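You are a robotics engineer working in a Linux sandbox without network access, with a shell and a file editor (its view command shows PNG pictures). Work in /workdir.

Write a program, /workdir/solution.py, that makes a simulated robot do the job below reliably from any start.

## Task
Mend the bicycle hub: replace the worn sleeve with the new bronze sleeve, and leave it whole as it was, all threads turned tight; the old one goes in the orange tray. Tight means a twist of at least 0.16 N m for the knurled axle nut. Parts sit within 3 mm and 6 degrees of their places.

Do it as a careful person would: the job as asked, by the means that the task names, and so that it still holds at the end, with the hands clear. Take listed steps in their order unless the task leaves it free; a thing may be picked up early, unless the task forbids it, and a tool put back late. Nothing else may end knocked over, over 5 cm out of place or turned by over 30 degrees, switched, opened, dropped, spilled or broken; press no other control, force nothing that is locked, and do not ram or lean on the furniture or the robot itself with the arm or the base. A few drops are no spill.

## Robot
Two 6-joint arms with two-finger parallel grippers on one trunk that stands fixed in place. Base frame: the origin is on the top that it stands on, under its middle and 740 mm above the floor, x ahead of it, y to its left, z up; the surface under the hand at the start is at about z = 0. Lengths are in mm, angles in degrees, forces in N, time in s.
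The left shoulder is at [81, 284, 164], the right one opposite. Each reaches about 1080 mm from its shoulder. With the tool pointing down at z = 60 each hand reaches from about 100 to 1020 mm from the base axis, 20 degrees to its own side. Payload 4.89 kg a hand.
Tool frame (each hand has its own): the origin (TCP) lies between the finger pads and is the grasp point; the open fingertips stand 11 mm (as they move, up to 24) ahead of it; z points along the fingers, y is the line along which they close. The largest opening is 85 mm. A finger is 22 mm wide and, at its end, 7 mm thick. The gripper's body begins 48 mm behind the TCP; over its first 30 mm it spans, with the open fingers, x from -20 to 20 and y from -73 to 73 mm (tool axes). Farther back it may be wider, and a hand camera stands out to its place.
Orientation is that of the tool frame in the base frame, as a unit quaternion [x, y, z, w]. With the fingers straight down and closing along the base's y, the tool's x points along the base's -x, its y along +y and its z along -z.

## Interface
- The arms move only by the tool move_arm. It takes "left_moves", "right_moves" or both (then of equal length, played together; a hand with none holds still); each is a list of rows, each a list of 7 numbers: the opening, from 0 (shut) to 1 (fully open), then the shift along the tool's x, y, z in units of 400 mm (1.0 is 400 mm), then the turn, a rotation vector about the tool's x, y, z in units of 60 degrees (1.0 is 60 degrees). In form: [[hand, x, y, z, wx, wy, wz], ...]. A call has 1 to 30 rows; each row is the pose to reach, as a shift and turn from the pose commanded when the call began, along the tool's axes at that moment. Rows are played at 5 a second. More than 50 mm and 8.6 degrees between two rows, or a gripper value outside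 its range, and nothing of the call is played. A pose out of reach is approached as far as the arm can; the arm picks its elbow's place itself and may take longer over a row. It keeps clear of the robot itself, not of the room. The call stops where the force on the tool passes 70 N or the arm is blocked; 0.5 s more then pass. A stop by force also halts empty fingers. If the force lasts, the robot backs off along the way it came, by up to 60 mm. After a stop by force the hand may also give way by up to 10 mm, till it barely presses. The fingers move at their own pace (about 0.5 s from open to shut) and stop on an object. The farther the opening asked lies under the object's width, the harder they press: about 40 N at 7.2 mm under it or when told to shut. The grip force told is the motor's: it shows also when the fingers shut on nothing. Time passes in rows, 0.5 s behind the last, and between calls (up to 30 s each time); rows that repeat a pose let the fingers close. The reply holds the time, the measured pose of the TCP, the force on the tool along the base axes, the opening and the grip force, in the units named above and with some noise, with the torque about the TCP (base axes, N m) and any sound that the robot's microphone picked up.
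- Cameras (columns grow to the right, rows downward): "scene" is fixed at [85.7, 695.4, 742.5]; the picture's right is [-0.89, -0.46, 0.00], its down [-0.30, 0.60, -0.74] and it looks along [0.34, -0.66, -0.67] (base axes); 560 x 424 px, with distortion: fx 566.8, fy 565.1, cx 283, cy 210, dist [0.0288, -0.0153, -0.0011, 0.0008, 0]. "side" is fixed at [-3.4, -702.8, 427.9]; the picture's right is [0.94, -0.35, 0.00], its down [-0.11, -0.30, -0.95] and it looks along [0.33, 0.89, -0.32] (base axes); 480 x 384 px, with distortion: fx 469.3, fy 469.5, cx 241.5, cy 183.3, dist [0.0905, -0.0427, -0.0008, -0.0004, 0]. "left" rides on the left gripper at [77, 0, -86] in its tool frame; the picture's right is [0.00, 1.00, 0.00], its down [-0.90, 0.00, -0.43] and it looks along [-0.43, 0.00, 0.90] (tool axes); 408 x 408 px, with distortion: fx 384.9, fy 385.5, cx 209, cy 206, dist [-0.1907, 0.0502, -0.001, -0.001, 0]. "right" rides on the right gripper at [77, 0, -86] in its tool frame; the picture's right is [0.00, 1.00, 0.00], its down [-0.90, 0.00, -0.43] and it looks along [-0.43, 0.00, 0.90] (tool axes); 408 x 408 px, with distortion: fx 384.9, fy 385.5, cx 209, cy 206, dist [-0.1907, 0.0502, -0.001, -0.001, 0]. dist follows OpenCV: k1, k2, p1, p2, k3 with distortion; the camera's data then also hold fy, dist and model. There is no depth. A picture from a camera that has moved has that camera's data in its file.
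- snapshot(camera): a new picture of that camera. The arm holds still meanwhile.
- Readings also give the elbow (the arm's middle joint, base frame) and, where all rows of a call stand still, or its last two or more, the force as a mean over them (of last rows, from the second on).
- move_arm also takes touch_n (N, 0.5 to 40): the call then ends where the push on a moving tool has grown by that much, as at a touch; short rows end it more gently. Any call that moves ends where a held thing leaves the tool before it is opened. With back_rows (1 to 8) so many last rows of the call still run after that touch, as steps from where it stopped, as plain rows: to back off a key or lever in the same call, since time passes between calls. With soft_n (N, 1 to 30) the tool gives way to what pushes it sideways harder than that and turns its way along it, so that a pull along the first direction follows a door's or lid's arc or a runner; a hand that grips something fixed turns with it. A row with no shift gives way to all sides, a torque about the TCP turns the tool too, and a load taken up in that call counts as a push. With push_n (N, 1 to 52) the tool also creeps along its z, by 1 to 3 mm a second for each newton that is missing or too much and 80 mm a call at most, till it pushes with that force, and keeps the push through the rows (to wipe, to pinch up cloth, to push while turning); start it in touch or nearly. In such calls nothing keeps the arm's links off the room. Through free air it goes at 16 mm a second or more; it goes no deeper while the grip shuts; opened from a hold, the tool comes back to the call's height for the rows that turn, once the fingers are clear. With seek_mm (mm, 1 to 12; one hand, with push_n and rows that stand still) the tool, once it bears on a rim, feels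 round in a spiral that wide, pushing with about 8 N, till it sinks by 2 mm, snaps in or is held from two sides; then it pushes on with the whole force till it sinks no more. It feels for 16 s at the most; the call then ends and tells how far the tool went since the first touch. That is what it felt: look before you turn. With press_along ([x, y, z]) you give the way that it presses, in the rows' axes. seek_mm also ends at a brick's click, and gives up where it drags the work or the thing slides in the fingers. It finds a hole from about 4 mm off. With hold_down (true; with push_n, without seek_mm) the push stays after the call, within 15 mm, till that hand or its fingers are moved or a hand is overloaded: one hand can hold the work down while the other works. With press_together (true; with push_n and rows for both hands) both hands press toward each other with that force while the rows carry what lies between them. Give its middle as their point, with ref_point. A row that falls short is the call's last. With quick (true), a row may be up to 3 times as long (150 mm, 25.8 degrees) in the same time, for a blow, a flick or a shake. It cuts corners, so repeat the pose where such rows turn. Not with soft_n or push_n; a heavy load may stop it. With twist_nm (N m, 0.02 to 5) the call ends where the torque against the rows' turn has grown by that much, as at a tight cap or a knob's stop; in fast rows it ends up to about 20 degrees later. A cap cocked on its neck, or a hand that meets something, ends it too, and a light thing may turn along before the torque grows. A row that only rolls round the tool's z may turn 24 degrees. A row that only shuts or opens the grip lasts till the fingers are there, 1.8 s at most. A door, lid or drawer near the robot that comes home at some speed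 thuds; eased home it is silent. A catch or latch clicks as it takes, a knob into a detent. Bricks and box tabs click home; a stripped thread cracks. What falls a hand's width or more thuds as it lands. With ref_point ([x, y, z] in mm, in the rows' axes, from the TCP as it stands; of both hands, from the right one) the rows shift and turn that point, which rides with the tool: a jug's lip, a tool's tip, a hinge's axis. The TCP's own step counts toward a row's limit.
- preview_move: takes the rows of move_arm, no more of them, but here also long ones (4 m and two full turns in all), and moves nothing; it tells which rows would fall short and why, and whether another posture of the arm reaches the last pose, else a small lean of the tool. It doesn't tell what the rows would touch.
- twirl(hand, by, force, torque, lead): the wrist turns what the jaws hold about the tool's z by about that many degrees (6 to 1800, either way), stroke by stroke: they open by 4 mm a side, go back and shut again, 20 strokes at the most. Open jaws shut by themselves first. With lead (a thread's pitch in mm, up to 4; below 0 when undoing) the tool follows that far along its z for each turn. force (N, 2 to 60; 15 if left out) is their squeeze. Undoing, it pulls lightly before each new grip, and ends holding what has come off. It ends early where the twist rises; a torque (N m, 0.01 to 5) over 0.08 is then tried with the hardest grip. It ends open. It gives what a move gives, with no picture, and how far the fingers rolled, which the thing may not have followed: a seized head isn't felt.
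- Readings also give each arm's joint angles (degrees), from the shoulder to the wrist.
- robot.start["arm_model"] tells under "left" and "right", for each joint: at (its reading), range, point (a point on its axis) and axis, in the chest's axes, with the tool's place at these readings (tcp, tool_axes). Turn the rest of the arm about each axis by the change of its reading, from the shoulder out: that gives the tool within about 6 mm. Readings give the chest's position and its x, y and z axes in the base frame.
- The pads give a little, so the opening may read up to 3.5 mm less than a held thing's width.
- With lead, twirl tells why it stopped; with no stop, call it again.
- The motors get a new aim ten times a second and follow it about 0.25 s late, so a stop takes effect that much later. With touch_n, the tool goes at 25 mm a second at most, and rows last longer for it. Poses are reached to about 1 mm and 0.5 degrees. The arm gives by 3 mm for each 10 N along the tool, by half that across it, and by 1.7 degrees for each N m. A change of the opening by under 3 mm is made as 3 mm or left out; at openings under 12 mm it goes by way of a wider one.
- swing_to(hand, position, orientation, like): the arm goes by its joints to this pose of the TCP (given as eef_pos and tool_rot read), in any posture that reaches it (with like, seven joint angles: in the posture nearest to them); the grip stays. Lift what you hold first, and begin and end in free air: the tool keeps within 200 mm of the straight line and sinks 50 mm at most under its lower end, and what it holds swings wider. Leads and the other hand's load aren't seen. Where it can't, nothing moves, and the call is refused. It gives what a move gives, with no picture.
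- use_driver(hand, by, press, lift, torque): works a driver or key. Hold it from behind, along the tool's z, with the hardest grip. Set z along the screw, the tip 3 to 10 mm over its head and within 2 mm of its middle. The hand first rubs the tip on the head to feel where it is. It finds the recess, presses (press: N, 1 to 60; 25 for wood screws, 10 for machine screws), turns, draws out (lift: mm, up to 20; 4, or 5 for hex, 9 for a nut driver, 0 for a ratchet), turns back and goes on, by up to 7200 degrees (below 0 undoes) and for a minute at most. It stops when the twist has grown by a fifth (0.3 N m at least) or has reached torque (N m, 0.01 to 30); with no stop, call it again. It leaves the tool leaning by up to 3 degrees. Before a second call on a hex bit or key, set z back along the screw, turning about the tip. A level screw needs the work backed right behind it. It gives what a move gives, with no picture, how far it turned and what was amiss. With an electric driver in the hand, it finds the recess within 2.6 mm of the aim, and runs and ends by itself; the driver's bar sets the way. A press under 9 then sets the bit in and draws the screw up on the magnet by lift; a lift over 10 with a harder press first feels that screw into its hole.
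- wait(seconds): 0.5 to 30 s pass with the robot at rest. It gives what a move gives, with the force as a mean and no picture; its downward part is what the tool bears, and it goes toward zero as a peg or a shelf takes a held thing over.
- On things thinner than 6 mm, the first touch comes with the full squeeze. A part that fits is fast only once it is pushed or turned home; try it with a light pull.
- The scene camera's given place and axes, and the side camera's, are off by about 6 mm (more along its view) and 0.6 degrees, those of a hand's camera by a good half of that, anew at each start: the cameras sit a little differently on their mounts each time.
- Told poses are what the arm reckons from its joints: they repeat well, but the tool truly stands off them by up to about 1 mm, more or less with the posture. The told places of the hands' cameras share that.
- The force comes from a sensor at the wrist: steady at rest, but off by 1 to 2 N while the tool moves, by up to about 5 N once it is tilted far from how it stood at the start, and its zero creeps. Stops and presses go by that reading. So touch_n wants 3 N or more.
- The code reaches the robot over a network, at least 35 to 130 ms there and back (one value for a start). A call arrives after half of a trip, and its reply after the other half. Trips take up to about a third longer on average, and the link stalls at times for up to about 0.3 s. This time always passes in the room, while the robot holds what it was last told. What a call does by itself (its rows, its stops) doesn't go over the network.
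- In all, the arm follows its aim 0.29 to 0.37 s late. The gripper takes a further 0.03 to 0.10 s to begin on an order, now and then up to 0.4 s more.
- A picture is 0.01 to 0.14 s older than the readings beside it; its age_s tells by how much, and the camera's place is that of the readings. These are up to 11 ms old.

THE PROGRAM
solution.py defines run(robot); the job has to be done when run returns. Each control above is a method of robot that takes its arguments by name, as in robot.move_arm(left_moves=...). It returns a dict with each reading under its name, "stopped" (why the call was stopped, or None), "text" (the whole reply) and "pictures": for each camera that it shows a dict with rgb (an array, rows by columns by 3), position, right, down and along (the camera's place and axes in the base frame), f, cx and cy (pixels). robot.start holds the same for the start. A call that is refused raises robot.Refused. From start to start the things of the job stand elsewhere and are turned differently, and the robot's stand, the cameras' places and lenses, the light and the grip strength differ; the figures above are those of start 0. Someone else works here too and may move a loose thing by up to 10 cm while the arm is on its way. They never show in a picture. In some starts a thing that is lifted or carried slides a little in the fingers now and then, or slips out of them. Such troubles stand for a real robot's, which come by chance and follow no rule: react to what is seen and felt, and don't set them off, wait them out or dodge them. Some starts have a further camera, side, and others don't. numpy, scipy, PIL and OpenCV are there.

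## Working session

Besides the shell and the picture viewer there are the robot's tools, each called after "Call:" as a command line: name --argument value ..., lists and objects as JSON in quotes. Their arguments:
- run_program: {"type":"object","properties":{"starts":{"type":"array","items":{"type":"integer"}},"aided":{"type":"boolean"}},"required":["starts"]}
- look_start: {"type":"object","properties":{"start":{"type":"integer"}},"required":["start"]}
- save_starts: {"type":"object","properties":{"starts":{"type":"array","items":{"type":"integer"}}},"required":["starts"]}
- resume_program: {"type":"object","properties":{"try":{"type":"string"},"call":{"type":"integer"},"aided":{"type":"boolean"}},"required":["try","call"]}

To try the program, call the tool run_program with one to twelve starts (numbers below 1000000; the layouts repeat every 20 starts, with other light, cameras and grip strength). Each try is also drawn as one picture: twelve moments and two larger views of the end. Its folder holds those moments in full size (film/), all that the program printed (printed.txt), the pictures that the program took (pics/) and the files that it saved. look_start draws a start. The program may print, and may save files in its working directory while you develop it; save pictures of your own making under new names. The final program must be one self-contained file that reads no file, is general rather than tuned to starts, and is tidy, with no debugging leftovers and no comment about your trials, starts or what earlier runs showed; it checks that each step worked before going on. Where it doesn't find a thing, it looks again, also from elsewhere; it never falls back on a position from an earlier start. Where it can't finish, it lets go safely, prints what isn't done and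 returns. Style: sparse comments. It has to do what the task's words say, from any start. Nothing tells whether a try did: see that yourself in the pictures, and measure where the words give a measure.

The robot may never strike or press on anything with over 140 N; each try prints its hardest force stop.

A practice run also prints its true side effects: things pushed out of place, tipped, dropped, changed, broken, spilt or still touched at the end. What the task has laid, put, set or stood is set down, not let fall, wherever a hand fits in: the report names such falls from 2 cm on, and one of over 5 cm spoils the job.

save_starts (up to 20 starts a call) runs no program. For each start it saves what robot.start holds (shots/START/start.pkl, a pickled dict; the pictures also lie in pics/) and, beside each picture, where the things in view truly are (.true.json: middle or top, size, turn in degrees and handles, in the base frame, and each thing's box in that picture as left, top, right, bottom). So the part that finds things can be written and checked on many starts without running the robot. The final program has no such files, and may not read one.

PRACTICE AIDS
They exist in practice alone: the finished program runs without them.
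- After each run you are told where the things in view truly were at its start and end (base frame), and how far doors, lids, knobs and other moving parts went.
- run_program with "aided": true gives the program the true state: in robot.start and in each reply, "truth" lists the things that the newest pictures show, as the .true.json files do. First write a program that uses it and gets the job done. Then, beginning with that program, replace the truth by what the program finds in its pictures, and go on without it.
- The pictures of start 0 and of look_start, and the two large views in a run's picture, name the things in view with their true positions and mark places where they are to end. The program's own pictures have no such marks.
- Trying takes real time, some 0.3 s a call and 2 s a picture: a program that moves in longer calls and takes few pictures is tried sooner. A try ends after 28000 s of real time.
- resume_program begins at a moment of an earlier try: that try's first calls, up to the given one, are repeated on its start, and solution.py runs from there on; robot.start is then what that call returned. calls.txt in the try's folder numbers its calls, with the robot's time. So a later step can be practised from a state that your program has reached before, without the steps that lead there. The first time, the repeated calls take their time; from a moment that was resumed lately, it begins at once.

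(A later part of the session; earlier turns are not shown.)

```bash
cd /workdir; cat src/a_head.py src/b_arm.py src/g_job.py
```

```text
"""Replace the worn sleeve of a bicycle hub, working with the left arm and its hand camera."""
from collections import namedtuple
from functools import lru_cache

import cv2
import numpy as np
from scipy.ndimage import maximum_filter1d
from scipy.optimize import least_squares
from scipy.spatial.transform import Rotation as Rot

norm = np.linalg.norm
X, Y, Z = np.eye(3)
DOWN = Rot.from_quat([0, 1, 0, 0])
CAMERA_AT = np.array([77.0, 0.0, -86.0])
CAMERA_ALONG = np.array([-0.432, 0.0, 0.902])
WRIST = 242.0
WRIST_OFFSET = 134.0
AXLE_TOP = 149.0
PITCH = 1.5
TIGHT = 0.24
FULLY_TIGHT = 0.36
EDGE_FLOOR = 0.012


class GiveUp(Exception):
    pass


class Slipped(Exception):
    pass


class Blocked(Exception):
    pass


def unit(v):
    return np.asarray(v, float) / max(norm(v), 1e-15)


def at(xy, z):
    return np.array([xy[0], xy[1], z], float)


def turn(vector):
    return Rot.from_rotvec(vector, degrees=True)


def wrap(angle):
    return (angle + 180.0) % 360.0 - 180.0


def heading(angle):
    return np.array([np.cos(np.radians(angle)), np.sin(np.radians(angle)), 0.0])


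def bearing(v):
    return np.degrees(np.arctan2(v[1], v[0]))


def angle_between(a, b):
    return np.degrees(np.arctan2(norm(np.cross(a, b)), np.dot(a, b)))


def swing(a, b):
    """Rotation vector of the shortest turn from direction a to direction b."""
    return unit(np.cross(a, b)) * angle_between(a, b)


def orient(yaw, lean=(0, 0, 0)):
    return turn(lean) * turn(Z * yaw) * DOWN


def yaw_and_lean(rot):
    lean = swing(-Z, rot.apply(Z))
    return (turn(-lean) * rot * DOWN.inv()).as_rotvec(degrees=True)[2], lean


class Arm:
    """One arm, moved in base coordinates. pos and rot are commanded; tcp and tool are measured."""

    def __init__(self, robot, side):
        self.robot, self.side = robot, side
        self.base = at(robot.start['arm_model'][side]['point'][0], 0)
        self.opening = 85.0
        self.read(robot.start)
        self.pos, self.rot = self.tcp, self.tool

    def read(self, reply):
        self.tcp = np.array(reply[self.side + '_eef_pos'], float)
        self.tool = Rot.from_quat(reply[self.side + '_tool_rot'])
        self.force = np.array(reply[self.side + '_force'], float)
        self.twist = reply[self.side + '_ft_torque'][2]
        self.width = reply[self.side + '_gripper_width']
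        self.wrist = reply[self.side + '_joint angles'][-1]
        self.stopped = reply['stopped']

    def rows(self, steps):
        rows = [[self.opening / 85, *(shift / 400), *(spin / 60)] for shift, spin in steps]
        return {self.side + '_moves': np.array(rows).tolist()}

    def steps(self, poses):
        back = self.rot.inv()
        return [(back.apply(p - self.pos), (back * r).as_rotvec(degrees=True)) for p, r in poses]

    def play(self, steps, **options):
        """Play (shift, turn) steps in tool axes; False if the call was stopped or fell short."""
        self.read(self.robot.move_arm(**self.rows(steps), **options))
        shift, spin = steps[-1]
        if self.stopped:
            fine = [(np.zeros(3), np.zeros(3))] + steps
            fine = np.array([np.concatenate(step) for step in fine])
            fine = np.concatenate([np.linspace(a, b, 40) for a, b in zip(fine, fine[1:])])
            miss = norm(self.pos + self.rot.apply(fine[:, :3]) - self.tcp, axis=1)
            miss += np.degrees((self.tool.inv() * self.rot * turn(fine[:, 3:])).magnitude())
            shift, spin = np.split(fine[miss.argmin()], 2)
        self.pos, self.rot = self.pos + self.rot.apply(shift), self.rot * turn(spin)
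        astray = norm(self.pos - self.tcp) > 2.5 + 0.35 * norm(self.force)
        if astray or 'push_n' in options:
            self.pos = self.tcp
        if np.degrees((self.tool.inv() * self.rot).magnitude()) > 3:
            self.rot, astray = self.tool, True
        return not (self.stopped or astray)

    def follow(self, poses, **options):
        return all(self.play(self.steps(poses[i:i + 20]), **options) for i in range(0, len(poses), 20))

    def line(self, pos, step=30.0, hold=0, **options):
        count = max(1, int(np.ceil(norm(pos - self.pos) / step)))
        points = [*np.linspace(self.pos, pos, count + 1)[1:]] + [pos] * hold
        return self.follow([(p, self.rot) for p in points], **options)

    def jaws(self, opening):
        self.opening = min(opening, 85.0)
        return self.line(self.pos)

    def roll(self, angle, lead=0.0, **options):
        """Turn about the tool's own axis, advancing by lead for each turn."""
        angles = np.linspace(0, angle, int(abs(angle) / 23.5) + 2)[1:]
        return self.play([(Z * lead * a / 360, Z * a) for a in angles], **options)

    def revolve(self, centre, angle, lead, **options):
        """Turn clockwise about the upright line through centre, sinking by lead for each turn."""
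        angles = np.linspace(0, angle, int(abs(angle) / 8.5) + 2)[1:]
        return self.follow([(centre + turn(-Z * a).apply(self.pos - centre) - Z * lead * a / 360, turn(-Z * a) * self.rot)
                            for a in angles], **options)

    def plane(self, pos, rot):
        """Heading of the vertical plane in which the arm stands for a tool pose."""
        wrist = (pos - rot.apply(Z) * WRIST - self.base)[:2]
        offset = np.degrees(np.arcsin(min(1.0, WRIST_OFFSET / norm(wrist))))
        return bearing(wrist) + offset * np.sign(self.base[1])

    def wrist_joints(self, pos, rot):
        """Points along the wrist for a tool pose, and the angle of its last joint."""
        across = heading(self.plane(pos, rot) + 90)
        link = unit(np.cross(across, rot.apply(Z)))
        centre = pos - rot.apply(Z) * WRIST
        points = [centre + link * a + across * b for a, b in ((0, 0), (50, 0), (100, 0), (100, 65), (100, 130))]
        return np.array(points), bearing(rot.inv().apply(link))

    def suits(self, pos, rot):
        """A quick guess at whether a pose is comfortably in reach, and not behind the trunk."""
        points, roll = self.wrist_joints(pos, rot)
        near, far = norm((points[2] - self.base)[:2]), norm(points[-1] - self.base - Z * 163)
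        behind = any(bearing(out) < -100 and norm(out[:2]) > 300 for out in (pos - self.base, points[0] - self.base))
        return abs(roll) < 160 and near > 175 and far < 800 and not behind

    def arc(self, start, end, step=35.0):
        """Poses on a way that bends round the arm's own base and keeps the wrist roll in range."""
        ends = []
        for pos, rot in (start, end):
            out = pos - self.base
            plane, (yaw, lean) = self.plane(pos, rot), yaw_and_lean(rot)
            ends.append([norm(out[:2]), bearing(out), pos[2], plane + wrap(yaw - plane), *lean])
        span = np.diff(ends, axis=0)[0]
        length = norm([span[0], np.radians(span[1]) * max(ends[0][0], ends[1][0]), span[2]])
        count = int(max(length / step, (abs(span[3]) + norm(span[4:])) / 8.3)) + 1
        return [(self.base + heading(e[1]) * e[0] + Z * e[2], orient(e[3], e[4:]))
                for e in np.linspace(*ends, count + 1)[1:]]

    def reaches(self, stops, poses=()):
        """Ask the robot whether it can go in arcs from stop to stop, and then straight through the poses."""
        way = []
        for start, end in zip([(self.pos, self.rot), *stops], stops):
            way += self.arc(start, end)[::-5][::-1]
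        try:
            return 'short' not in self.robot.preview_move(**self.rows(self.steps([*way, *poses])))['text']
        except self.robot.Refused:
            return False



Hold = namedtuple('Hold', 'part width offset axis angle')
NADIR = 25.6
STAND_OFF = 45.0
REST = np.array([280.0, 260.0, 400.0]), DOWN
SURVEY = [(290, 260), (480, 100), (290, -10), (250, -230)]
OUTSKIRTS = [(330, 560), (560, 400), (540, -260), (60, 170), (40, -170), (100, 700), (330, -440)]


def stances(hold):
    """Ways to put a held part on the table, the best first: (cost, tool pitch, TCP height, tilt of the part)."""
    shape, found = hold.part.shape, []
    tilts = [(0, 0), (7, 0.1), (14, 0.25), (180, 4)]
    tilts += [(50, 1), (60, 1.1), (70, 1.3)] if shape.radius > 1.5 * shape.height else [(90, 2)]
    hand = hand_model(round(hold.width))
    for tilt, cost in tilts:
        pitch = hold.angle - np.copysign(tilt, hold.angle)
        rot = DOWN * turn(Y * pitch)
        if abs(pitch) < 61:
            resting = shape.rest_height(rot.apply(hold.axis)) - rot.apply(hold.offset)[2]
            fall = max((hand[:, 3] - rot.apply(hand[:, :3])[:, 2]).max() + 0.5 - resting, 0)
            if fall < 4:
                found.append((cost + fall / 10 + abs(pitch) / 200, pitch, resting + fall, tilt))
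    return sorted(found)


@lru_cache
def holds(part):
    """Ways to hold a part, each with a cost: along its axis, across it at an angle, or by its end faces."""
    found = [(0.0, Hold(part, part.width, Z * part.above, -Z, 0))]
    middle, half, width = part.waist
    for angle in np.outer([15, 25, 35, 45, 55, 65, 90, 115, 125, 135, 145, 155, 180], [1, -1]).ravel():
        axis = turn(-Y * angle).apply(-Z)
        for along in (0, -6.5, 6.5) if half > 15 else (0,):
            for depth, aside in [(d, a) for d in (12, 8, 5, 3) for a in (0, 3, -3, 6, -6, 8, -8)]:
                offset = X * aside + Z * (fingertip(width) - depth) - axis * (middle + along)
                hold = Hold(part, width, offset, axis, angle)
                skin = offset + part.shape.skin @ frame(axis).T
                on_pad = (np.abs(skin[:, 0]) < 13) & (skin[:, 2] < fingertip(width) + 2)
                if (np.abs(skin[on_pad, 1]) > width / 2 + 1.5).any() or skin[:, 2].min() < -40:
                    continue
                ways = stances(hold)
                if ways:
                    found.append((1 + ways[0][0] + 2 / depth + abs(aside) / 25, hold))
    width = part.shape.height
    for depth in (6, 0, -5):
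        hold = Hold(part, width, Z * (fingertip(width) - depth), Y, 90)
        found += [(6 - depth / 10, hold)] if stances(hold) else []
    return found


class Mechanic:
    def __init__(self, robot):
        self.robot = robot
        self.arm, self.idle_arm = Arm(robot, 'left'), Arm(robot, 'right')
        self.parts = make_parts()
        self.bench = Bench(self.parts, [self.arm.base, self.idle_arm.base])
        self.camera_error = np.zeros(6)
        self.held = None
        self.gauge_bias = np.zeros(3)
        self.last_seen = {}
        self.put_down_yaw = {}
        self.inspections = 0

    # Moving

    def gaps(self, poses, width, skip=(), in_transit=False):
        """Free space round the hand at each pose; negative where it would meet something."""
        spheres = hand_model(round(width))
        if in_transit and self.held:
            load = self.held.offset + self.held.part.shape.skin @ frame(self.held.axis).T
            spheres = np.concatenate([spheres, np.insert(load, 3, 0, axis=1)])
        points = np.array([[*(pos + rot.apply(spheres[:, :3])), *self.arm.wrist_joints(pos, rot)[0]]
                           for pos, rot in poses])
        radii = np.append(spheres[:, 3], [62] * 5)
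        gaps = self.bench.distance(points, skip)
        if in_transit and self.bench.hub is not None:
            column = np.maximum(norm((points - self.bench.hub)[..., :2], axis=-1) - 25, points[..., 2] - AXLE_TOP - 4)
            gaps = np.minimum(gaps, np.minimum(column, points[..., 2] - 10))
        return np.where(points[..., 2] < radii, -1, gaps - radii).min(axis=1)

    def move(self, action):
        """Run a move, watching what the hand holds. False if it met something on the way."""
        for _ in range(3):
            arrived = action()
            if self.held and abs(self.arm.width - self.held.width) > 5:
                part = self.held.part
                self.last_seen[part], self.held = self.arm.tcp, None
                raise Slipped(f'the {part.name} slipped out of the fingers')
            if arrived or 'force' in (self.arm.stopped or ''):
                return arrived
        return False

    def line(self, pos, step=25.0, **options):
        if not self.move(lambda: self.arm.line(pos, step, **options)):
            raise Blocked('the hand was stopped on its way')

    def touches(self, pos, step, force):
        return not self.move(lambda: self.arm.line(pos, step, touch_n=force))

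    def reaches(self, poses):
        return self.arm.reaches([REST, poses[0]], poses[1:])

    def route(self, pos, rot, width):
        """Poses from above the hand to above a pose, each as high as the things below it demand."""
        arm = self.arm
        way = [(arm.pos, arm.rot)] + arm.arc((arm.pos, arm.rot), (pos, rot), 20)
        if self.held:
            heights = np.full(len(way), 80 + max(self.held.offset[2] + self.held.part.shape.height / 2, 25))
        else:
            heights = np.maximum([p[2] for p, _ in way], np.clip(max(arm.pos[2], pos[2]), 120, 320))
        while True:
            gaps = self.gaps([(at(p, z), r) for (p, r), z in zip(way, heights)], width, in_transit=True)
            tight = (gaps < 11) & (heights < 360)
            if not tight.any():
                break
            heights = heights + 7 * tight
        heights = maximum_filter1d(heights, 3)
        heights[[0, -1]] = np.maximum(heights[[0, -1]], [arm.pos[2], pos[2]])
        poses = [(at(way[0][0], heights[0]), arm.rot)]
        for (p, r), z in zip(way[1:], heights[1:]):
            count = int(norm(at(p, z) - poses[-1][0]) / 30) + 1
            poses += [(point, r) for point in np.linspace(poses[-1][0], at(p, z), count + 1)[1:]]
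        return poses

    def travel(self, pos, rot, opening=0):
        """Go up as far as the things in between demand, across, and gently down."""
        arm, width = self.arm, max(self.arm.width, opening)
        way = self.route(pos, rot, width)
        if not arm.reaches([], way[::-4][::-1]):
            self.withdraw()
            way = self.route(pos, rot, width)
        if way[0][0][2] > arm.pos[2] + 0.5:
            self.line(way[0][0], 20)
        arm.opening = opening or arm.opening
        self.sweep(lambda: self.route(pos, rot, width)[1:])
        if arm.pos[2] > max(pos[2], 210) + 0.5 and not self.held:
            self.line(at(pos, max(pos[2], 210)), 20)
        if arm.pos[2] > pos[2] + 0.5:
            self.line(pos, 10, touch_n=10)

    def sweep(self, poses):
        if not self.move(lambda: self.arm.follow(poses())):
            raise Blocked('the hand was stopped on its way')

    def withdraw(self):
        arm = self.arm
        self.move(lambda: arm.line(at(arm.pos, max(arm.pos[2], 360)), 20))
        self.sweep(lambda: arm.arc((arm.pos, arm.rot), REST, 30))

    def release(self):
        self.arm.jaws(self.held.width + 16)
        self.held = None
        self.line(self.arm.pos - self.arm.rot.apply(Z) * STAND_OFF, 10)

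    def back_off(self):
        if not self.held and self.arm.width > 5:
            self.arm.jaws(self.arm.width + 10)
        self.arm.line(at(self.arm.pos, np.clip(self.arm.pos[2] + 70, 215, 500)), 12)
< truncated lines 352-628 >
...  if self.reaches([(above + Z * 100, rot), (above, rot), (pos, rot), (pos + Z * 100, rot)]):
                        return hold, pos, rot
                    refused.append(tool)
        return None

    def grip_is_free(self, hold, pos, rot, margin):
        hand = hand_model(round(hold.width))
        if (pos[2] + rot.apply(hand[:, :3])[:, 2] - hand[:, 3]).min() < 1:
            return False
        skip = [] if hold.angle else [hold.part]
        back = -rot.apply(Z)
        way = [pos + back * d for d in (0, 12, 25)] + [pos + back * STAND_OFF + Z * up for up in (0, 40, 90)]
        return (self.gaps([(pos, rot)], hold.width + 4, skip).min() > margin
                and self.gaps([(p, rot) for p in way], min(hold.width + 16, 85), skip).min() > margin
                and self.gaps([(pos + Z * up, rot) for up in (15, 40, 80)], hold.width, [hold.part]).min() > margin)

    def plan_drag(self, part):
        """Where to set the shut fingertips on a part, and the shift towards free space: (TCP, rotation, shift)."""
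        skin = part.centre + part.shape.skin @ frame(part.axis).T
        top = skin[skin[:, 2] > skin[:, 2].max() - 1.5].mean(axis=0)

        def room(shift):
            gaps = [self.bench.distance(skin + shift * share, [part]).min() for share in (0.15, 0.5, 1)]
            return 4 * min(*gaps, 0) + min(gaps[-1], 40) + abs(shift @ part.axis) / 10

        refused = 0
        for shift in sorted((heading(bearing(part.axis) + a) * 35 for a in range(0, 360, 30)), key=room)[:-4:-1]:
            for pitch in (0, 20, -20, 40, -40):
                for yaw in sorted(range(-180, 180, 15), key=abs):
                    rot = orient(yaw) * turn(Y * pitch)
                    pos = top - rot.apply(Z * fingertip(0) - X * 11 * np.sign(pitch))
                    poses = [(p, rot) for p in (pos + Z * 100, pos + Z * 40, pos, pos + shift, pos + shift + Z * 50)]
                    if refused < 15 and self.arm.suits(pos, rot) and self.gaps(poses, 0, [part]).min() > 2:
                        if self.reaches(poses):
                            return pos, rot, shift
                        refused += 1
        return None

    def drag(self, part):
        """Draw a part that cannot be gripped out of its corner, under a light press of the fingertips."""
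        arm, plan = self.arm, self.plan_drag(part)
        if plan:
            pos, rot, shift = plan
            self.travel(pos + Z * 30, rot, 0.1)
            self.touches(pos + Z * 2, 3, 4)
            press = {'push_n': 3, 'press_along': rot.inv().apply(-Z).tolist()}
            arm.line(arm.pos, hold=4, **press)
            arm.line(arm.pos + shift, 3, **press)
            self.line(arm.pos + Z * 45, 10)
        self.lose_track(part)

    def pick(self, part):
        """Try once to take hold of the part."""
        if part.centre is None:
            self.locate(part)
        arm = self.arm
        plan = self.plan_grip(part)
        if plan is None:
            self.drag(part)
            return
        hold, pos, rot = plan
        back = -rot.apply(Z)
        self.travel(pos + back * STAND_OFF, rot, min(hold.width + 16, 85))
        centre = self.confirm(part)
        if centre is None:
            self.lose_track(part)
            return
        if not self.bench.on_axle(part) and norm(centre - part.centre) > 0.1:
            pos, part.centre = pos + centre - part.centre, centre
            self.line(pos + back * STAND_OFF)
        met = self.touches(pos, 5, 8) and norm(arm.pos - pos) > 2.5
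        if not met:
            arm.jaws(0)
        self.lose_track(part)
        if met or abs(arm.width - hold.width) > 4:
            arm.jaws(hold.width + 16)
            self.line(pos + back * STAND_OFF, 10)
            return
        self.held = hold._replace(width=arm.width, offset=hold.offset + arm.tool.inv().apply(pos - arm.tcp) * [1, 0, 1])
        if hold.angle == 0:
            self.gauge(just_gripped=True)

    def plan_place(self, spots):
        """A free and reachable pose in which to let go of the held part: (TCP, rotation, tilt of the part)."""
        hold, refused = self.held, 0
        for _, pitch, height, tilt in stances(hold):
            for spot in spots:
                options = []
                for yaw in range(-180, 180, 15):
                    rot = orient(yaw) * turn(Y * pitch)
                    pos = at(spot - rot.apply(hold.offset), spot[2] + height)
                    back = -rot.apply(Z) * STAND_OFF
                    poses = [(p, rot) for p in (pos, pos + Z * 50, pos + back, pos + back + Z * 60)]
                    if tilt > 80:
                        poses += self.next_grips(spot, yaw, hold.angle, tilt)
                    if all(self.arm.suits(*pose) for pose in poses):
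                        gap = self.gaps(poses, min(hold.width + 16, 85)).min()
                        options.append((abs(yaw) / 20 - min(gap, 30), yaw, gap, poses))
                for _, _, gap, poses in sorted(options)[:3]:
                    if gap > 6 and refused < 30:
                        if self.reaches([(poses[0][0] + Z * 120, poses[0][1]), *poses[:3]]):
                            return *poses[0], tilt
                        refused += 1
        raise GiveUp(f'there is no place to put the {hold.part.name} down')

    @staticmethod
    def next_grips(spot, yaw, angle, tilt):
        """Roughly where the hand must be to turn a part on further from where it is about to be laid."""
        return [(spot + Z * 32, orient(yaw) * turn(Y * (-np.copysign(45, angle) if tilt == 90 else 50)))]

    def set_down(self, spots=None):
        """Put the held part down, as near upright as the grip allows."""
        hold, part, arm = self.held, self.held.part, self.arm
        pos, rot, tilt = self.plan_place(spots or self.bench.free_spots(part))
        self.travel(pos + Z * 30, rot)
        if spots and not self.tray_is_below():
            raise Blocked('the tray has been moved')
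        self.touches(pos - Z * 8, 3, 4)
        if arm.pos[2] > pos[2] + 17:
            self.bench.avoided.append(Box(at(pos, 20), 0, (40, 40, 20)))
            raise Blocked('something stands where the part was to go')
        self.release()
        centre = pos + rot.apply(hold.offset)
        if hold.angle == 0:
            part.centre, part.axis = centre, Z
            self.put_down_yaw[part] = yaw_and_lean(rot)[0]
        else:
            self.last_seen[part] = centre

    def tray_is_below(self):
        view, tray = self.snap(), self.bench.tray
        floor = at(tray.centre, 4) + turn(Z * tray.yaw).apply(lattice((-40, -50, 0), (40, 50, 0), 5))
        return is_green(view.lookup(view.hsv, floor[view.shows(floor)])).mean() < 0.1

    def fetch(self, part):
        """End holding the part upright by its top, standing it up first if need be."""
        for _ in range(10):
            if not self.held:
                self.pick(part)
            if self.held and self.held.angle == 0:
                return
            if self.held:
                self.set_down()
        raise GiveUp(f'the {part.name} could not be picked up')

    # The steps of the job

    def pulls_free(self):
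        arm = self.arm
        self.line(arm.pos, hold=1)
        start, force = arm.pos, arm.force[2]
        self.line(start + Z * 3, 1.5, hold=2)
        if force - arm.force[2] < 4:
            return True
        self.line(start)
        return False

    def regrip(self, wrist):
        """Open, wind the wrist to this angle, and grip the nut squarely again."""
        arm, hold, nut = self.arm, self.held, self.held.part
        self.last_seen[nut] = centre = at(self.bench.hub, self.held_centre()[2])
        self.held = None
        arm.jaws(hold.width + 13)
        arm.roll(arm.wrist - wrist)
        if norm(centre + Z * nut.above - arm.pos) > 0.4:
            self.line(centre + Z * nut.above, 4)
        arm.jaws(0)
        if abs(arm.width - nut.width) > 4:
            raise Slipped('the nut is no longer on the axle')
        self.held = hold._replace(offset=Z * (arm.tcp - centre)[2])

    def unscrew(self, nut):
        arm = self.arm
        self.fetch(nut)
        for _ in range(14):
            if norm(self.held_centre() - at(self.bench.hub, nut.home)) > 6 and self.pulls_free():
                self.line(arm.pos + Z * 12, 4)
                self.move(lambda: arm.roll(arm.wrist))
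                return
            self.regrip(-165)
            self.move(lambda: arm.roll(arm.wrist - 165, PITCH))
        raise GiveUp('the nut does not come off')

    def take_off(self, part):
        if part.centre is None and not self.held:
            self.locate(part)
            if part.tilt < 5 and part.centre[2] < part.shape.height and self.bench.distance(part.centre, [part]) > 60:
                return
        if part is self.parts[0]:
            self.unscrew(part)
        else:
            self.fetch(part)
        self.set_down()

    def discard(self, part):
        for _ in range(6):
            if self.held:
                self.set_down()
            if part.centre is None:
                self.locate(part)
            views = self.find_tray()
            if not self.bench.in_tray(part.centre):
                self.fetch(part)
                self.set_down([at(self.bench.tray.centre, 4)])
            elif polish(part.shape, views, part.centre, part.axis, 8, True).quality > 0.25:
                return
            else:
                self.lose_track(part)
        raise GiveUp('the worn sleeve did not stay in the tray')

    def held_centre(self):
        return self.arm.tcp + self.arm.tool.apply(self.held.offset)

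    def aim(self, foot, rot=None):
        """The TCP that puts the held part on the hub's axis with its foot at this height."""
        centre = at(self.bench.hub, foot + self.held.part.shape.height / 2)
        return centre - (rot or self.arm.rot).apply(self.held.offset)

    def bring_over_axle(self, part):
        self.fetch(part)
        self.travel(self.aim(AXLE_TOP + 17, orient(0)), orient(0))
        self.gauge()
        self.line(self.aim(AXLE_TOP + 6), 5)

    def is_seated(self, part):
        """Judge from just above the hub whether the part sits in its place."""
        views, home = [self.snap()], at(self.bench.hub, part.home)
        seen = polish(part.shape, views, home, Z, 1, True)
        part.centre, part.axis = home, Z
        return seen.quality > 0.3 and norm(seen.centre - home) < 3 and has_colour(part, views, seen)

    def slide_on(self, part):
        arm = self.arm
        if part.centre is None and not self.held:
            self.locate(part)
            if self.bench.on_axle(part) and abs(part.centre[2] - part.home) < 2.5:
                return
        self.bring_over_axle(part)
        for attempt in range(6):
            self.touches(arm.pos + Z * (part.home - 4 - self.held_centre()[2]), 3, 6)
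            if self.held_centre()[2] > part.home + 2:
                self.gauge()
            if self.held_centre()[2] < part.home + 2.5:
                break
            self.move(lambda: arm.line(arm.pos, hold=2, push_n=8, seek_mm=3 + attempt // 2) or True)
        else:
            self.line(self.aim(AXLE_TOP + 15), 5)
            self.set_down()
            raise Blocked(f'the {part.name} does not go onto the axle')
        self.release()
        if not self.is_seated(part):
            self.lose_track(part)
            raise Slipped(f'the {part.name} does not sit in its place')

    def start_thread(self, nut):
        arm = self.arm
        self.bring_over_axle(nut)
        for press in (1.2, 1.8, 2.4):
            self.line(self.aim(AXLE_TOP + 5), 4)
            self.move(lambda: arm.roll(arm.wrist - 168))
            self.gauge()
            self.line(self.aim(AXLE_TOP + 5), 4)
            self.touches(self.aim(AXLE_TOP - 6), 1.5, 4)
            self.line(arm.pos - Z * press)
            arm.revolve(self.bench.hub, 335, PITCH, twist_nm=0.15)
            if not self.pulls_free():
                return
        self.line(self.aim(AXLE_TOP + 15), 4)
        self.set_down()
        raise Blocked('the nut does not catch the thread')

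    def screw_on(self, nut):
        arm = self.arm
        self.fetch(nut)
        if norm((arm.pos - self.bench.hub)[:2]) > 5 or self.pulls_free():
            self.start_thread(nut)
        for _ in range(12):
            self.regrip(165)
            if not arm.roll(330, PITCH, twist_nm=0.12) and self.tighten():
                break
        else:
            raise GiveUp('the nut does not come tight')
        if self.held_centre()[2] > nut.home + 3:
            self.unscrew(nut)
            raise Blocked('the nut jammed above its place')
        self.release()
        if not self.is_seated(nut):
            self.lose_track(nut)
            raise Slipped('the nut does not sit in its place')

    def tighten(self):
        """Turn the nut on in small steps, feeling its twist; False if it still runs freely."""
        arm, twists = self.arm, []
        self.regrip(60)
        self.line(arm.pos, hold=2)
        slack = arm.twist
        for step in range(25):
            arm.roll(4)
            twists.append(arm.twist - slack)
            if twists[-1] > FULLY_TIGHT or (step > 8 and max(twists) < 0.1):
                break
        return max(twists) > TIGHT

    def persist(self, step, part):
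        for _ in range(8):
            try:
                return step(part)
            except (Slipped, Blocked) as trouble:
                print(f'{trouble}; trying again')
                self.back_off()
        raise GiveUp(f'too much trouble with the {part.name}')

    def let_go(self):
        """Put down whatever is still held, and take the hand clear."""
        try:
            if self.held:
                self.set_down()
        except (GiveUp, Slipped, Blocked):
            if self.held:
                self.arm.line(at(self.arm.pos, 20), 4, touch_n=5)
                self.arm.jaws(self.held.width + 16)
        self.arm.line(at(self.arm.pos, max(self.arm.pos[2], 330)), 15)


def run(robot):
    mechanic = Mechanic(robot)
    nut, sprocket, bearing, shell, worn, new = mechanic.parts
    discard = ('put the worn sleeve in the tray', mechanic.discard, worn)
    steps = [(f'take off the {part.name}', mechanic.take_off, part) for part in (nut, sprocket, bearing, shell)]
    steps += [discard] + [(f'fit the {part.name}', mechanic.slide_on, part) for part in (new, shell, bearing, sprocket)]
    steps += [('screw the axle nut on tight', mechanic.screw_on, nut), discard]
    try:
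        mechanic.park_idle_arm()
        mechanic.survey()
        while steps:
            mechanic.persist(*steps[0][1:])
            steps.pop(0)
        print('The hub is mended and the worn sleeve is in the tray.')
    except (GiveUp, Slipped, Blocked, robot.Refused) as reason:
        print(f'Stopped: {reason}. Not done: ' + '; '.join(step[0] for step in steps) + '.')
    mechanic.let_go()
```

```bash
cd /workdir; sed -n 155,440p src/g_job.py
```

```text
    def back_off(self):
        if not self.held and self.arm.width > 5:
            self.arm.jaws(self.arm.width + 10)
        self.arm.line(at(self.arm.pos, np.clip(self.arm.pos[2] + 70, 215, 500)), 12)

    def park_idle_arm(self):
        arm = self.idle_arm
        arm.line(at(arm.pos, 430))
        if not arm.follow(arm.arc((arm.pos, arm.rot), (arm.base + [40, -495, 430], orient(-100)))):
            raise GiveUp('the right arm could not move aside')

    # Seeing

    def snap(self):
        arm = self.arm
        picture = self.robot.snapshot(camera=arm.side)['pictures'][arm.side]
        return View(picture, self.camera_error, arm.tool, arm.tcp, arm.width, self.held is not None)

    def look(self, target, distance, pitch=0.0, yaw=0.0, skip=()):
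        """A view of the target from about this pitch and yaw of the tool; None if there is no free place."""
        options = sorted((abs(y) / 60 + abs(p - pitch) / 20, yaw + y, p)
                         for y in range(-165, 181, 15) for p in {pitch, 0.0, NADIR, -18.0, 40.0})
        refused = 0
        for _, y, p in options:
            rot = orient(y) * turn(Y * p)
            along = rot.apply(CAMERA_ALONG)
            pos = target - along * distance - rot.apply(CAMERA_AT)
            sight = target - np.outer(np.arange(30, distance - 40, 10), along)
            if (self.arm.suits(pos, rot) and self.bench.distance(sight, skip).min() > 10
                    and self.gaps([(pos + Z * up, rot) for up in (0, 50, 100)], 85).min() > 15):
                if self.reaches([(pos + Z * 60, rot), (pos, rot)]):
                    try:
                        self.travel(pos, rot, 85)
                        return self.snap()
                    except Blocked:
                        self.back_off()
                        refused += 6
                refused += 1
                if refused > 15:
                    break
        return None

    def overviews(self, places, distance=560.0, yaw=0.0):
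        for place in places:
            view = self.look(at(place, 0), distance, NADIR, yaw, self.parts)
            if view:
                yield view

    def calibrate(self, guess):
        """Look at the hub from all round to learn both its axis and how the camera sits on the hand."""
        views = []
        for *offset, yaw in [(40, -60, 290, 0), (-30, 60, 290, 0), (0, 0, 200, 90), (0, 0, 200, -170),
                             (0, 0, 200, -90), (0, 0, 200, 0)]:
            if self.reaches([(guess + offset, orient(yaw))]):
                self.travel(guess + offset, orient(yaw))
                views.append(self.snap())
        if len(views) < 4:
            return []
        middle = guess + Z * STACK_MIDDLE
        centres = lattice(middle - [20, 20, 0], middle + [20, 20, 0], 1.0)
        pixels = [view.project(centres[scores(STACK, [view], centres, Z, 0.7).argmax()] + Z * 40) for view in views]
        spread = np.array([10, 10, 2.5, 2.5, 4.5, 0.35, 0.35, 0.35])

        def misfit(x):
            return np.concatenate([x / spread] + [view.project(middle + at(x, 40), view.pose(x[2:])) - pixel
                                                  for view, pixel in zip(views, pixels)])

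        rough = least_squares(misfit, np.zeros(8), loss='soft_l1').x
        fit = rough + align(STACK, views, lambda x: (middle + at(rough + x, 0), Z, (rough + x)[2:]), spread)
        for view in views:
            view.correct(fit[2:])
        if sighting(STACK, views, middle + at(fit, 0), Z).quality < 0.25:
            return []
        self.bench.hub, self.camera_error = guess + at(fit, 0), fit[2:]
        return views

    def survey(self):
        bench = self.bench
        self.line(at(self.arm.pos, 450))
        views, close = [], []
        for places, yaw in ((SURVEY, 0), (SURVEY + OUTSKIRTS[:3], -60)):
            views += self.overviews(places, yaw=yaw)
            for guess in [] if close else bench.hub_guesses(views):
                close = close or self.calibrate(guess)
            if close:
                for view in views:
                    view.correct(self.camera_error)
                    bench.note_table(view)
                bench.note_holder(views + close)
                if bench.note_tray(views) & bench.note_leaflet():
                    break
        if not close or bench.tray is None:
            raise GiveUp('the tray was not found' if close else 'the hub was not found')
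        for part in self.parts[:-1]:
            part.centre = at(bench.hub, part.home)
        self.last_seen[self.parts[-1]] = bench.hub
        self.locate(self.parts[-1], views)

    def find_tray(self):
        """Find where the tray stands now, and give the view that showed it."""
        for k, place in enumerate([self.bench.tray.centre] * 2 + SURVEY):
            views = list(self.overviews([place], 560 if k else 420))
            if self.bench.note_tray(views):
                return views
        raise GiveUp('the tray was not found')

    def resting_poses(self, part, views, middle, reach, slack):
        """The likeliest ways in which the part stands or lies near middle, or sits on the axle."""
        bench, shape = self.bench, part.shape
        loose = [other for other in self.parts if not bench.on_axle(other)]
        places = lattice(at(middle, 0) - [reach, reach, 0], at(middle, 0) + [reach, reach, 0], 1.7 * slack)
        found = []
        for axis in resting_axes(part, 12):
            centres = places + np.outer(bench.floor(places) + shape.rest_height(axis), Z)
            centres = centres[occupied(views, centres) & (bench.distance(centres, loose) > 3)]
            if len(centres):
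                found += best_places(shape, views, centres, axis, slack)
        found = [polish(shape, views, s.centre, s.axis, 1.5 * slack, True) for s in leaders(found, 8)]
        if norm((middle - bench.hub)[:2]) < reach + 20:
            centres = bench.hub + np.outer(np.arange(part.home - 1, AXLE_TOP + shape.height / 2 + 3, 0.5), Z)
            seen = strongest(best_places(shape, views, centres, Z, 0.7, 25))
            found.append(polish(shape, views, seen.centre, Z, 1, True))
        return [seen for seen in found if self.plausible(part, views, seen)]

    def leaning_poses(self, part, views, middle, reach, slack):
        """The likeliest poses of any tilt near middle, propped on whatever is there."""
        shape = part.shape
        centres = lattice(middle - reach, middle + reach, 1.7 * slack)
        centres = centres[occupied(views, centres) & (centres[:, 2] > shape.rest_height(Z) * 0.7)]
        gap = np.minimum(self.bench.distance(centres), centres[:, 2])
        centres = centres[(gap > -6) & (gap < shape.radius + 6)]
        if not len(centres):
            return []
        found = [s for axis in any_axes(part) for s in best_places(shape, views, centres, axis, slack, 60)]
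        found = [polish(shape, views, s.centre, s.axis, 3, False) for s in leaders(found, 14)]
        return [seen for seen in found if self.plausible(part, views, seen)]

    def plausible(self, part, views, seen):
        """Whether a sighting has the part's colour and outline, and stands clear of the other things."""
        bench, points = self.bench, seen.centre + part.shape.skin @ frame(seen.axis).T
        loose = [other for other in self.parts if not bench.on_axle(other)]
        return (seen.quality > part.sure / 2 and min(bench.hub_distance(points).min(), points[:, 2].min()) > -4.5
                and bench.distance(points, loose).min() > -18
                and has_colour(part, views, seen) and misfit_area(part.shape, views, seen) < 0.5)

    def sorted_views(self, part, views, thorough):
        """A thorough search does not count on the loose parts being where they were left."""
        trusted = [other for other in self.parts
                   if self.bench.on_axle(other) or other.centre is not None and not thorough]
        for view in filter(None, views):
            self.bench.sort_pixels(view, part, trusted)
            yield view

    def candidates(self, part, view, thorough):
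        """Unexplained things of about the part's size in a view from afar, the nearest to its last place first."""
        self.bench.note_table(view)
        self.bench.note_tray([view], 18)
        size = np.hypot(2 * part.shape.radius, part.shape.height)
        found = self.bench.strays(*self.sorted_views(part, [view], thorough), size / 3, size + (70 if thorough else 25))
        return sorted(found, key=lambda place: norm(place - self.last_seen[part]))

    def guesses(self, part, views, thorough):
        """Places worth a closer look: near where the part was last, round the hub, then farther and farther."""
        hub, last, yaw = self.bench.hub, self.last_seen[part], -90 * thorough
        for view in views:
            yield from self.candidates(part, view, thorough)
        if norm((last - hub)[:2]) < 12:
            yield at(hub, part.home)
        for view in self.overviews([last], 430, yaw):
            yield from self.candidates(part, view, thorough)
        if thorough or box_distance(at(last, 15), self.bench.tray) < 40:
            for view in self.sorted_views(part, self.overviews([self.bench.tray.centre], 380, yaw), thorough):
                found = self.resting_poses(part, [view], self.bench.tray.centre, 55, 2.0)
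                yield from (seen.centre for seen in leaders(found, 1))
        if thorough or norm((last - hub)[:2]) < 130:
            views = [self.look(hub + Z * 85, 330, yaw=y + yaw / 2, skip=self.parts) for y in (80, -40, -160)]
            views = list(self.sorted_views(part, views, thorough))
            if views:
                found = self.resting_poses(part, views, hub, 85, 2.0)
                found += self.leaning_poses(part, views, hub + Z * 95, np.array([85, 95, 90]), 2.0)
                yield from (seen.centre for seen in leaders(found, 3, apart=20, turned=180))
            for view in views:
                yield from self.candidates(part, view, thorough)
        for view in self.overviews(sorted(SURVEY + OUTSKIRTS, key=lambda place: norm(place - last[:2])), yaw=yaw):
            yield from self.candidates(part, view, thorough)

    def identify(self, part, views, place):
        """The part's pose near a place in close views, unless another loose part fits better there."""
        best = strongest(self.resting_poses(part, views, place, 30, 1.2))
        if best.quality < max(0.45, part.sure + 0.2):
            leaning = strongest(self.leaning_poses(part, views, place, np.array([20, 20, 18]), 1.5))
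            if 0.85 * leaning.score > best.score:
                same = len(leaders([leaning, best], 2, 4, 6)) == 1
                best = best._replace(score=leaning.score, quality=leaning.quality) if same else leaning
        for rival in self.parts:
            if best.quality and best.centre[2] < 50 and rival is not part and not self.bench.on_axle(rival):
                other = strongest(self.resting_poses(rival, views, best.centre, 8, 1.2))
                if other.score > best.score and other.quality > rival.sure:
                    return NOTHING
        return best

    def inspect(self, part, place, thorough):
        """Look closely from two sides, and take the pose if it is this part."""
        self.inspections += 1
        distance = 165 + 1.2 * max(part.shape.height, 2 * part.shape.radius)
        views = [self.look(place, distance, yaw=y + 35 * (self.inspections % 3), skip=self.parts) for y in (-130, -20)]
        views = list(self.sorted_views(part, views, thorough))
        best = self.identify(part, views, place) if views else NOTHING
        unexplained = all(view.lookup(view.stray, best.centre) for view in views)
        if best.quality > part.sure * (0.75 if unexplained else 1):
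            part.centre, part.axis = best.centre, best.axis * (-1 if part.two_way and best.axis[2] < 0 else 1)
        return part.centre is not None

    def locate(self, part, views=()):
        for thorough in (False, True):
            tried = []
            for place in self.guesses(part, () if thorough else views, thorough):
                if sum(norm(place - other) < 15 for other in tried) < 1 + thorough:
                    tried.append(place)
                    if self.inspect(part, place, thorough):
                        return
        raise GiveUp(f'the {part.name} was not found')

    def lose_track(self, part):
        self.last_seen[part], part.centre = part.centre, None

    def confirm(self, part):
        """Check from close by that the part is as believed; its centre as seen now, or None."""
        views = [self.snap()]
        seen = polish(part.shape, views, part.centre, part.axis, 7, True)
        upright = abs(part.axis[2]) > 0.99
        if upright and not part.two_way and not self.bench.on_axle(part):
            if polish(part.shape, views, seen.centre, -part.axis, 5, True).score > seen.score:
                return None
        if seen.quality > (0.25 if upright else 0.1) and has_colour(part, views, seen):
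            return seen.centre if upright or norm(seen.centre - part.centre) > 2.5 else part.centre
        return None

    def gauge(self, just_gripped=False):
        """Follow how far the part that is held by its top has slid in the fingers since it was gripped."""
        arm, hold, views = self.arm, self.held, [self.snap()]
        shape, tool, axis = hold.part.shape, arm.tool, -arm.tool.apply(Z)
        slides = lattice((-2, 0, -2), (2, 0, 2), 0.5) if just_gripped else lattice((-6, 0, -6), (6, 0, 13), 0.5)
        centres = arm.tcp + tool.apply(Z * hold.part.above + slides)
        centre = centres[scores(shape, views, centres, axis, 0.4).argmax()]
        centre = centre + align(shape, views, lambda x: (centre + x, axis, None), np.ones(3))
        offset = tool.inv().apply(centre - arm.tcp)
        clear = sighting(shape, views, centre, axis).quality > 0.25
        if just_gripped:
            self.gauge_bias = (offset - hold.offset) * clear
        elif clear:
            self.held = hold._replace(offset=offset - self.gauge_bias)

    # Handling

    def plan_grip(self, part):
        """The best free and reachable way to take hold of the part as it lies: (hold, TCP, rotation) or None."""
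        if self.bench.on_axle(part):
            return holds(part)[0][1], at(self.bench.hub, part.centre[2] + part.above), orient(0)
        usual, options = self.put_down_yaw.get(part, 0), []
        turns = {tuple(hold.axis): frame(-hold.axis).T for _, hold in holds(part)}
        for axis in (part.axis, -part.axis) if part.two_way else (part.axis,):
            for spin in np.arange(0, 360, 15) + (bearing(axis) if abs(axis[2]) < 0.99 else 0):
                facing = frame(axis) @ orient(spin).as_matrix()
                for cost, hold in holds(part):
                    tool = facing @ turns[tuple(hold.axis)]
                    if -tool[2, 2] > 0.48 and (abs(tool[2, 1]) < 0.3 or hold.angle == 0):
                        cost += (1 + tool[2, 2]) / 2 + abs(tool[2, 1]) + abs(wrap(bearing(-tool[:, 0]) - usual)) / 900
                        options.append((cost, hold, part.centre - tool @ hold.offset, tool))
        options.sort(key=lambda option: option[0])
        refused = []
        for margin, limit in ((12, 1), (1, np.inf)):
            for cost, hold, pos, tool in options:
                if cost > limit or len(refused) > 30:
                    break
                rot = Rot.from_matrix(tool)
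                if any(np.allclose(tool, other) for other in refused) or not self.arm.suits(pos, rot):
                    continue
                if self.grip_is_free(hold, pos, rot, margin):
                    above = pos - rot.apply(Z) * STAND_OFF
                    if self.reaches([(above + Z * 100, rot), (above, rot), (pos, rot), (pos + Z * 100, rot)]):
                        return hold, pos, rot
                    refused.append(tool)
        return None
```

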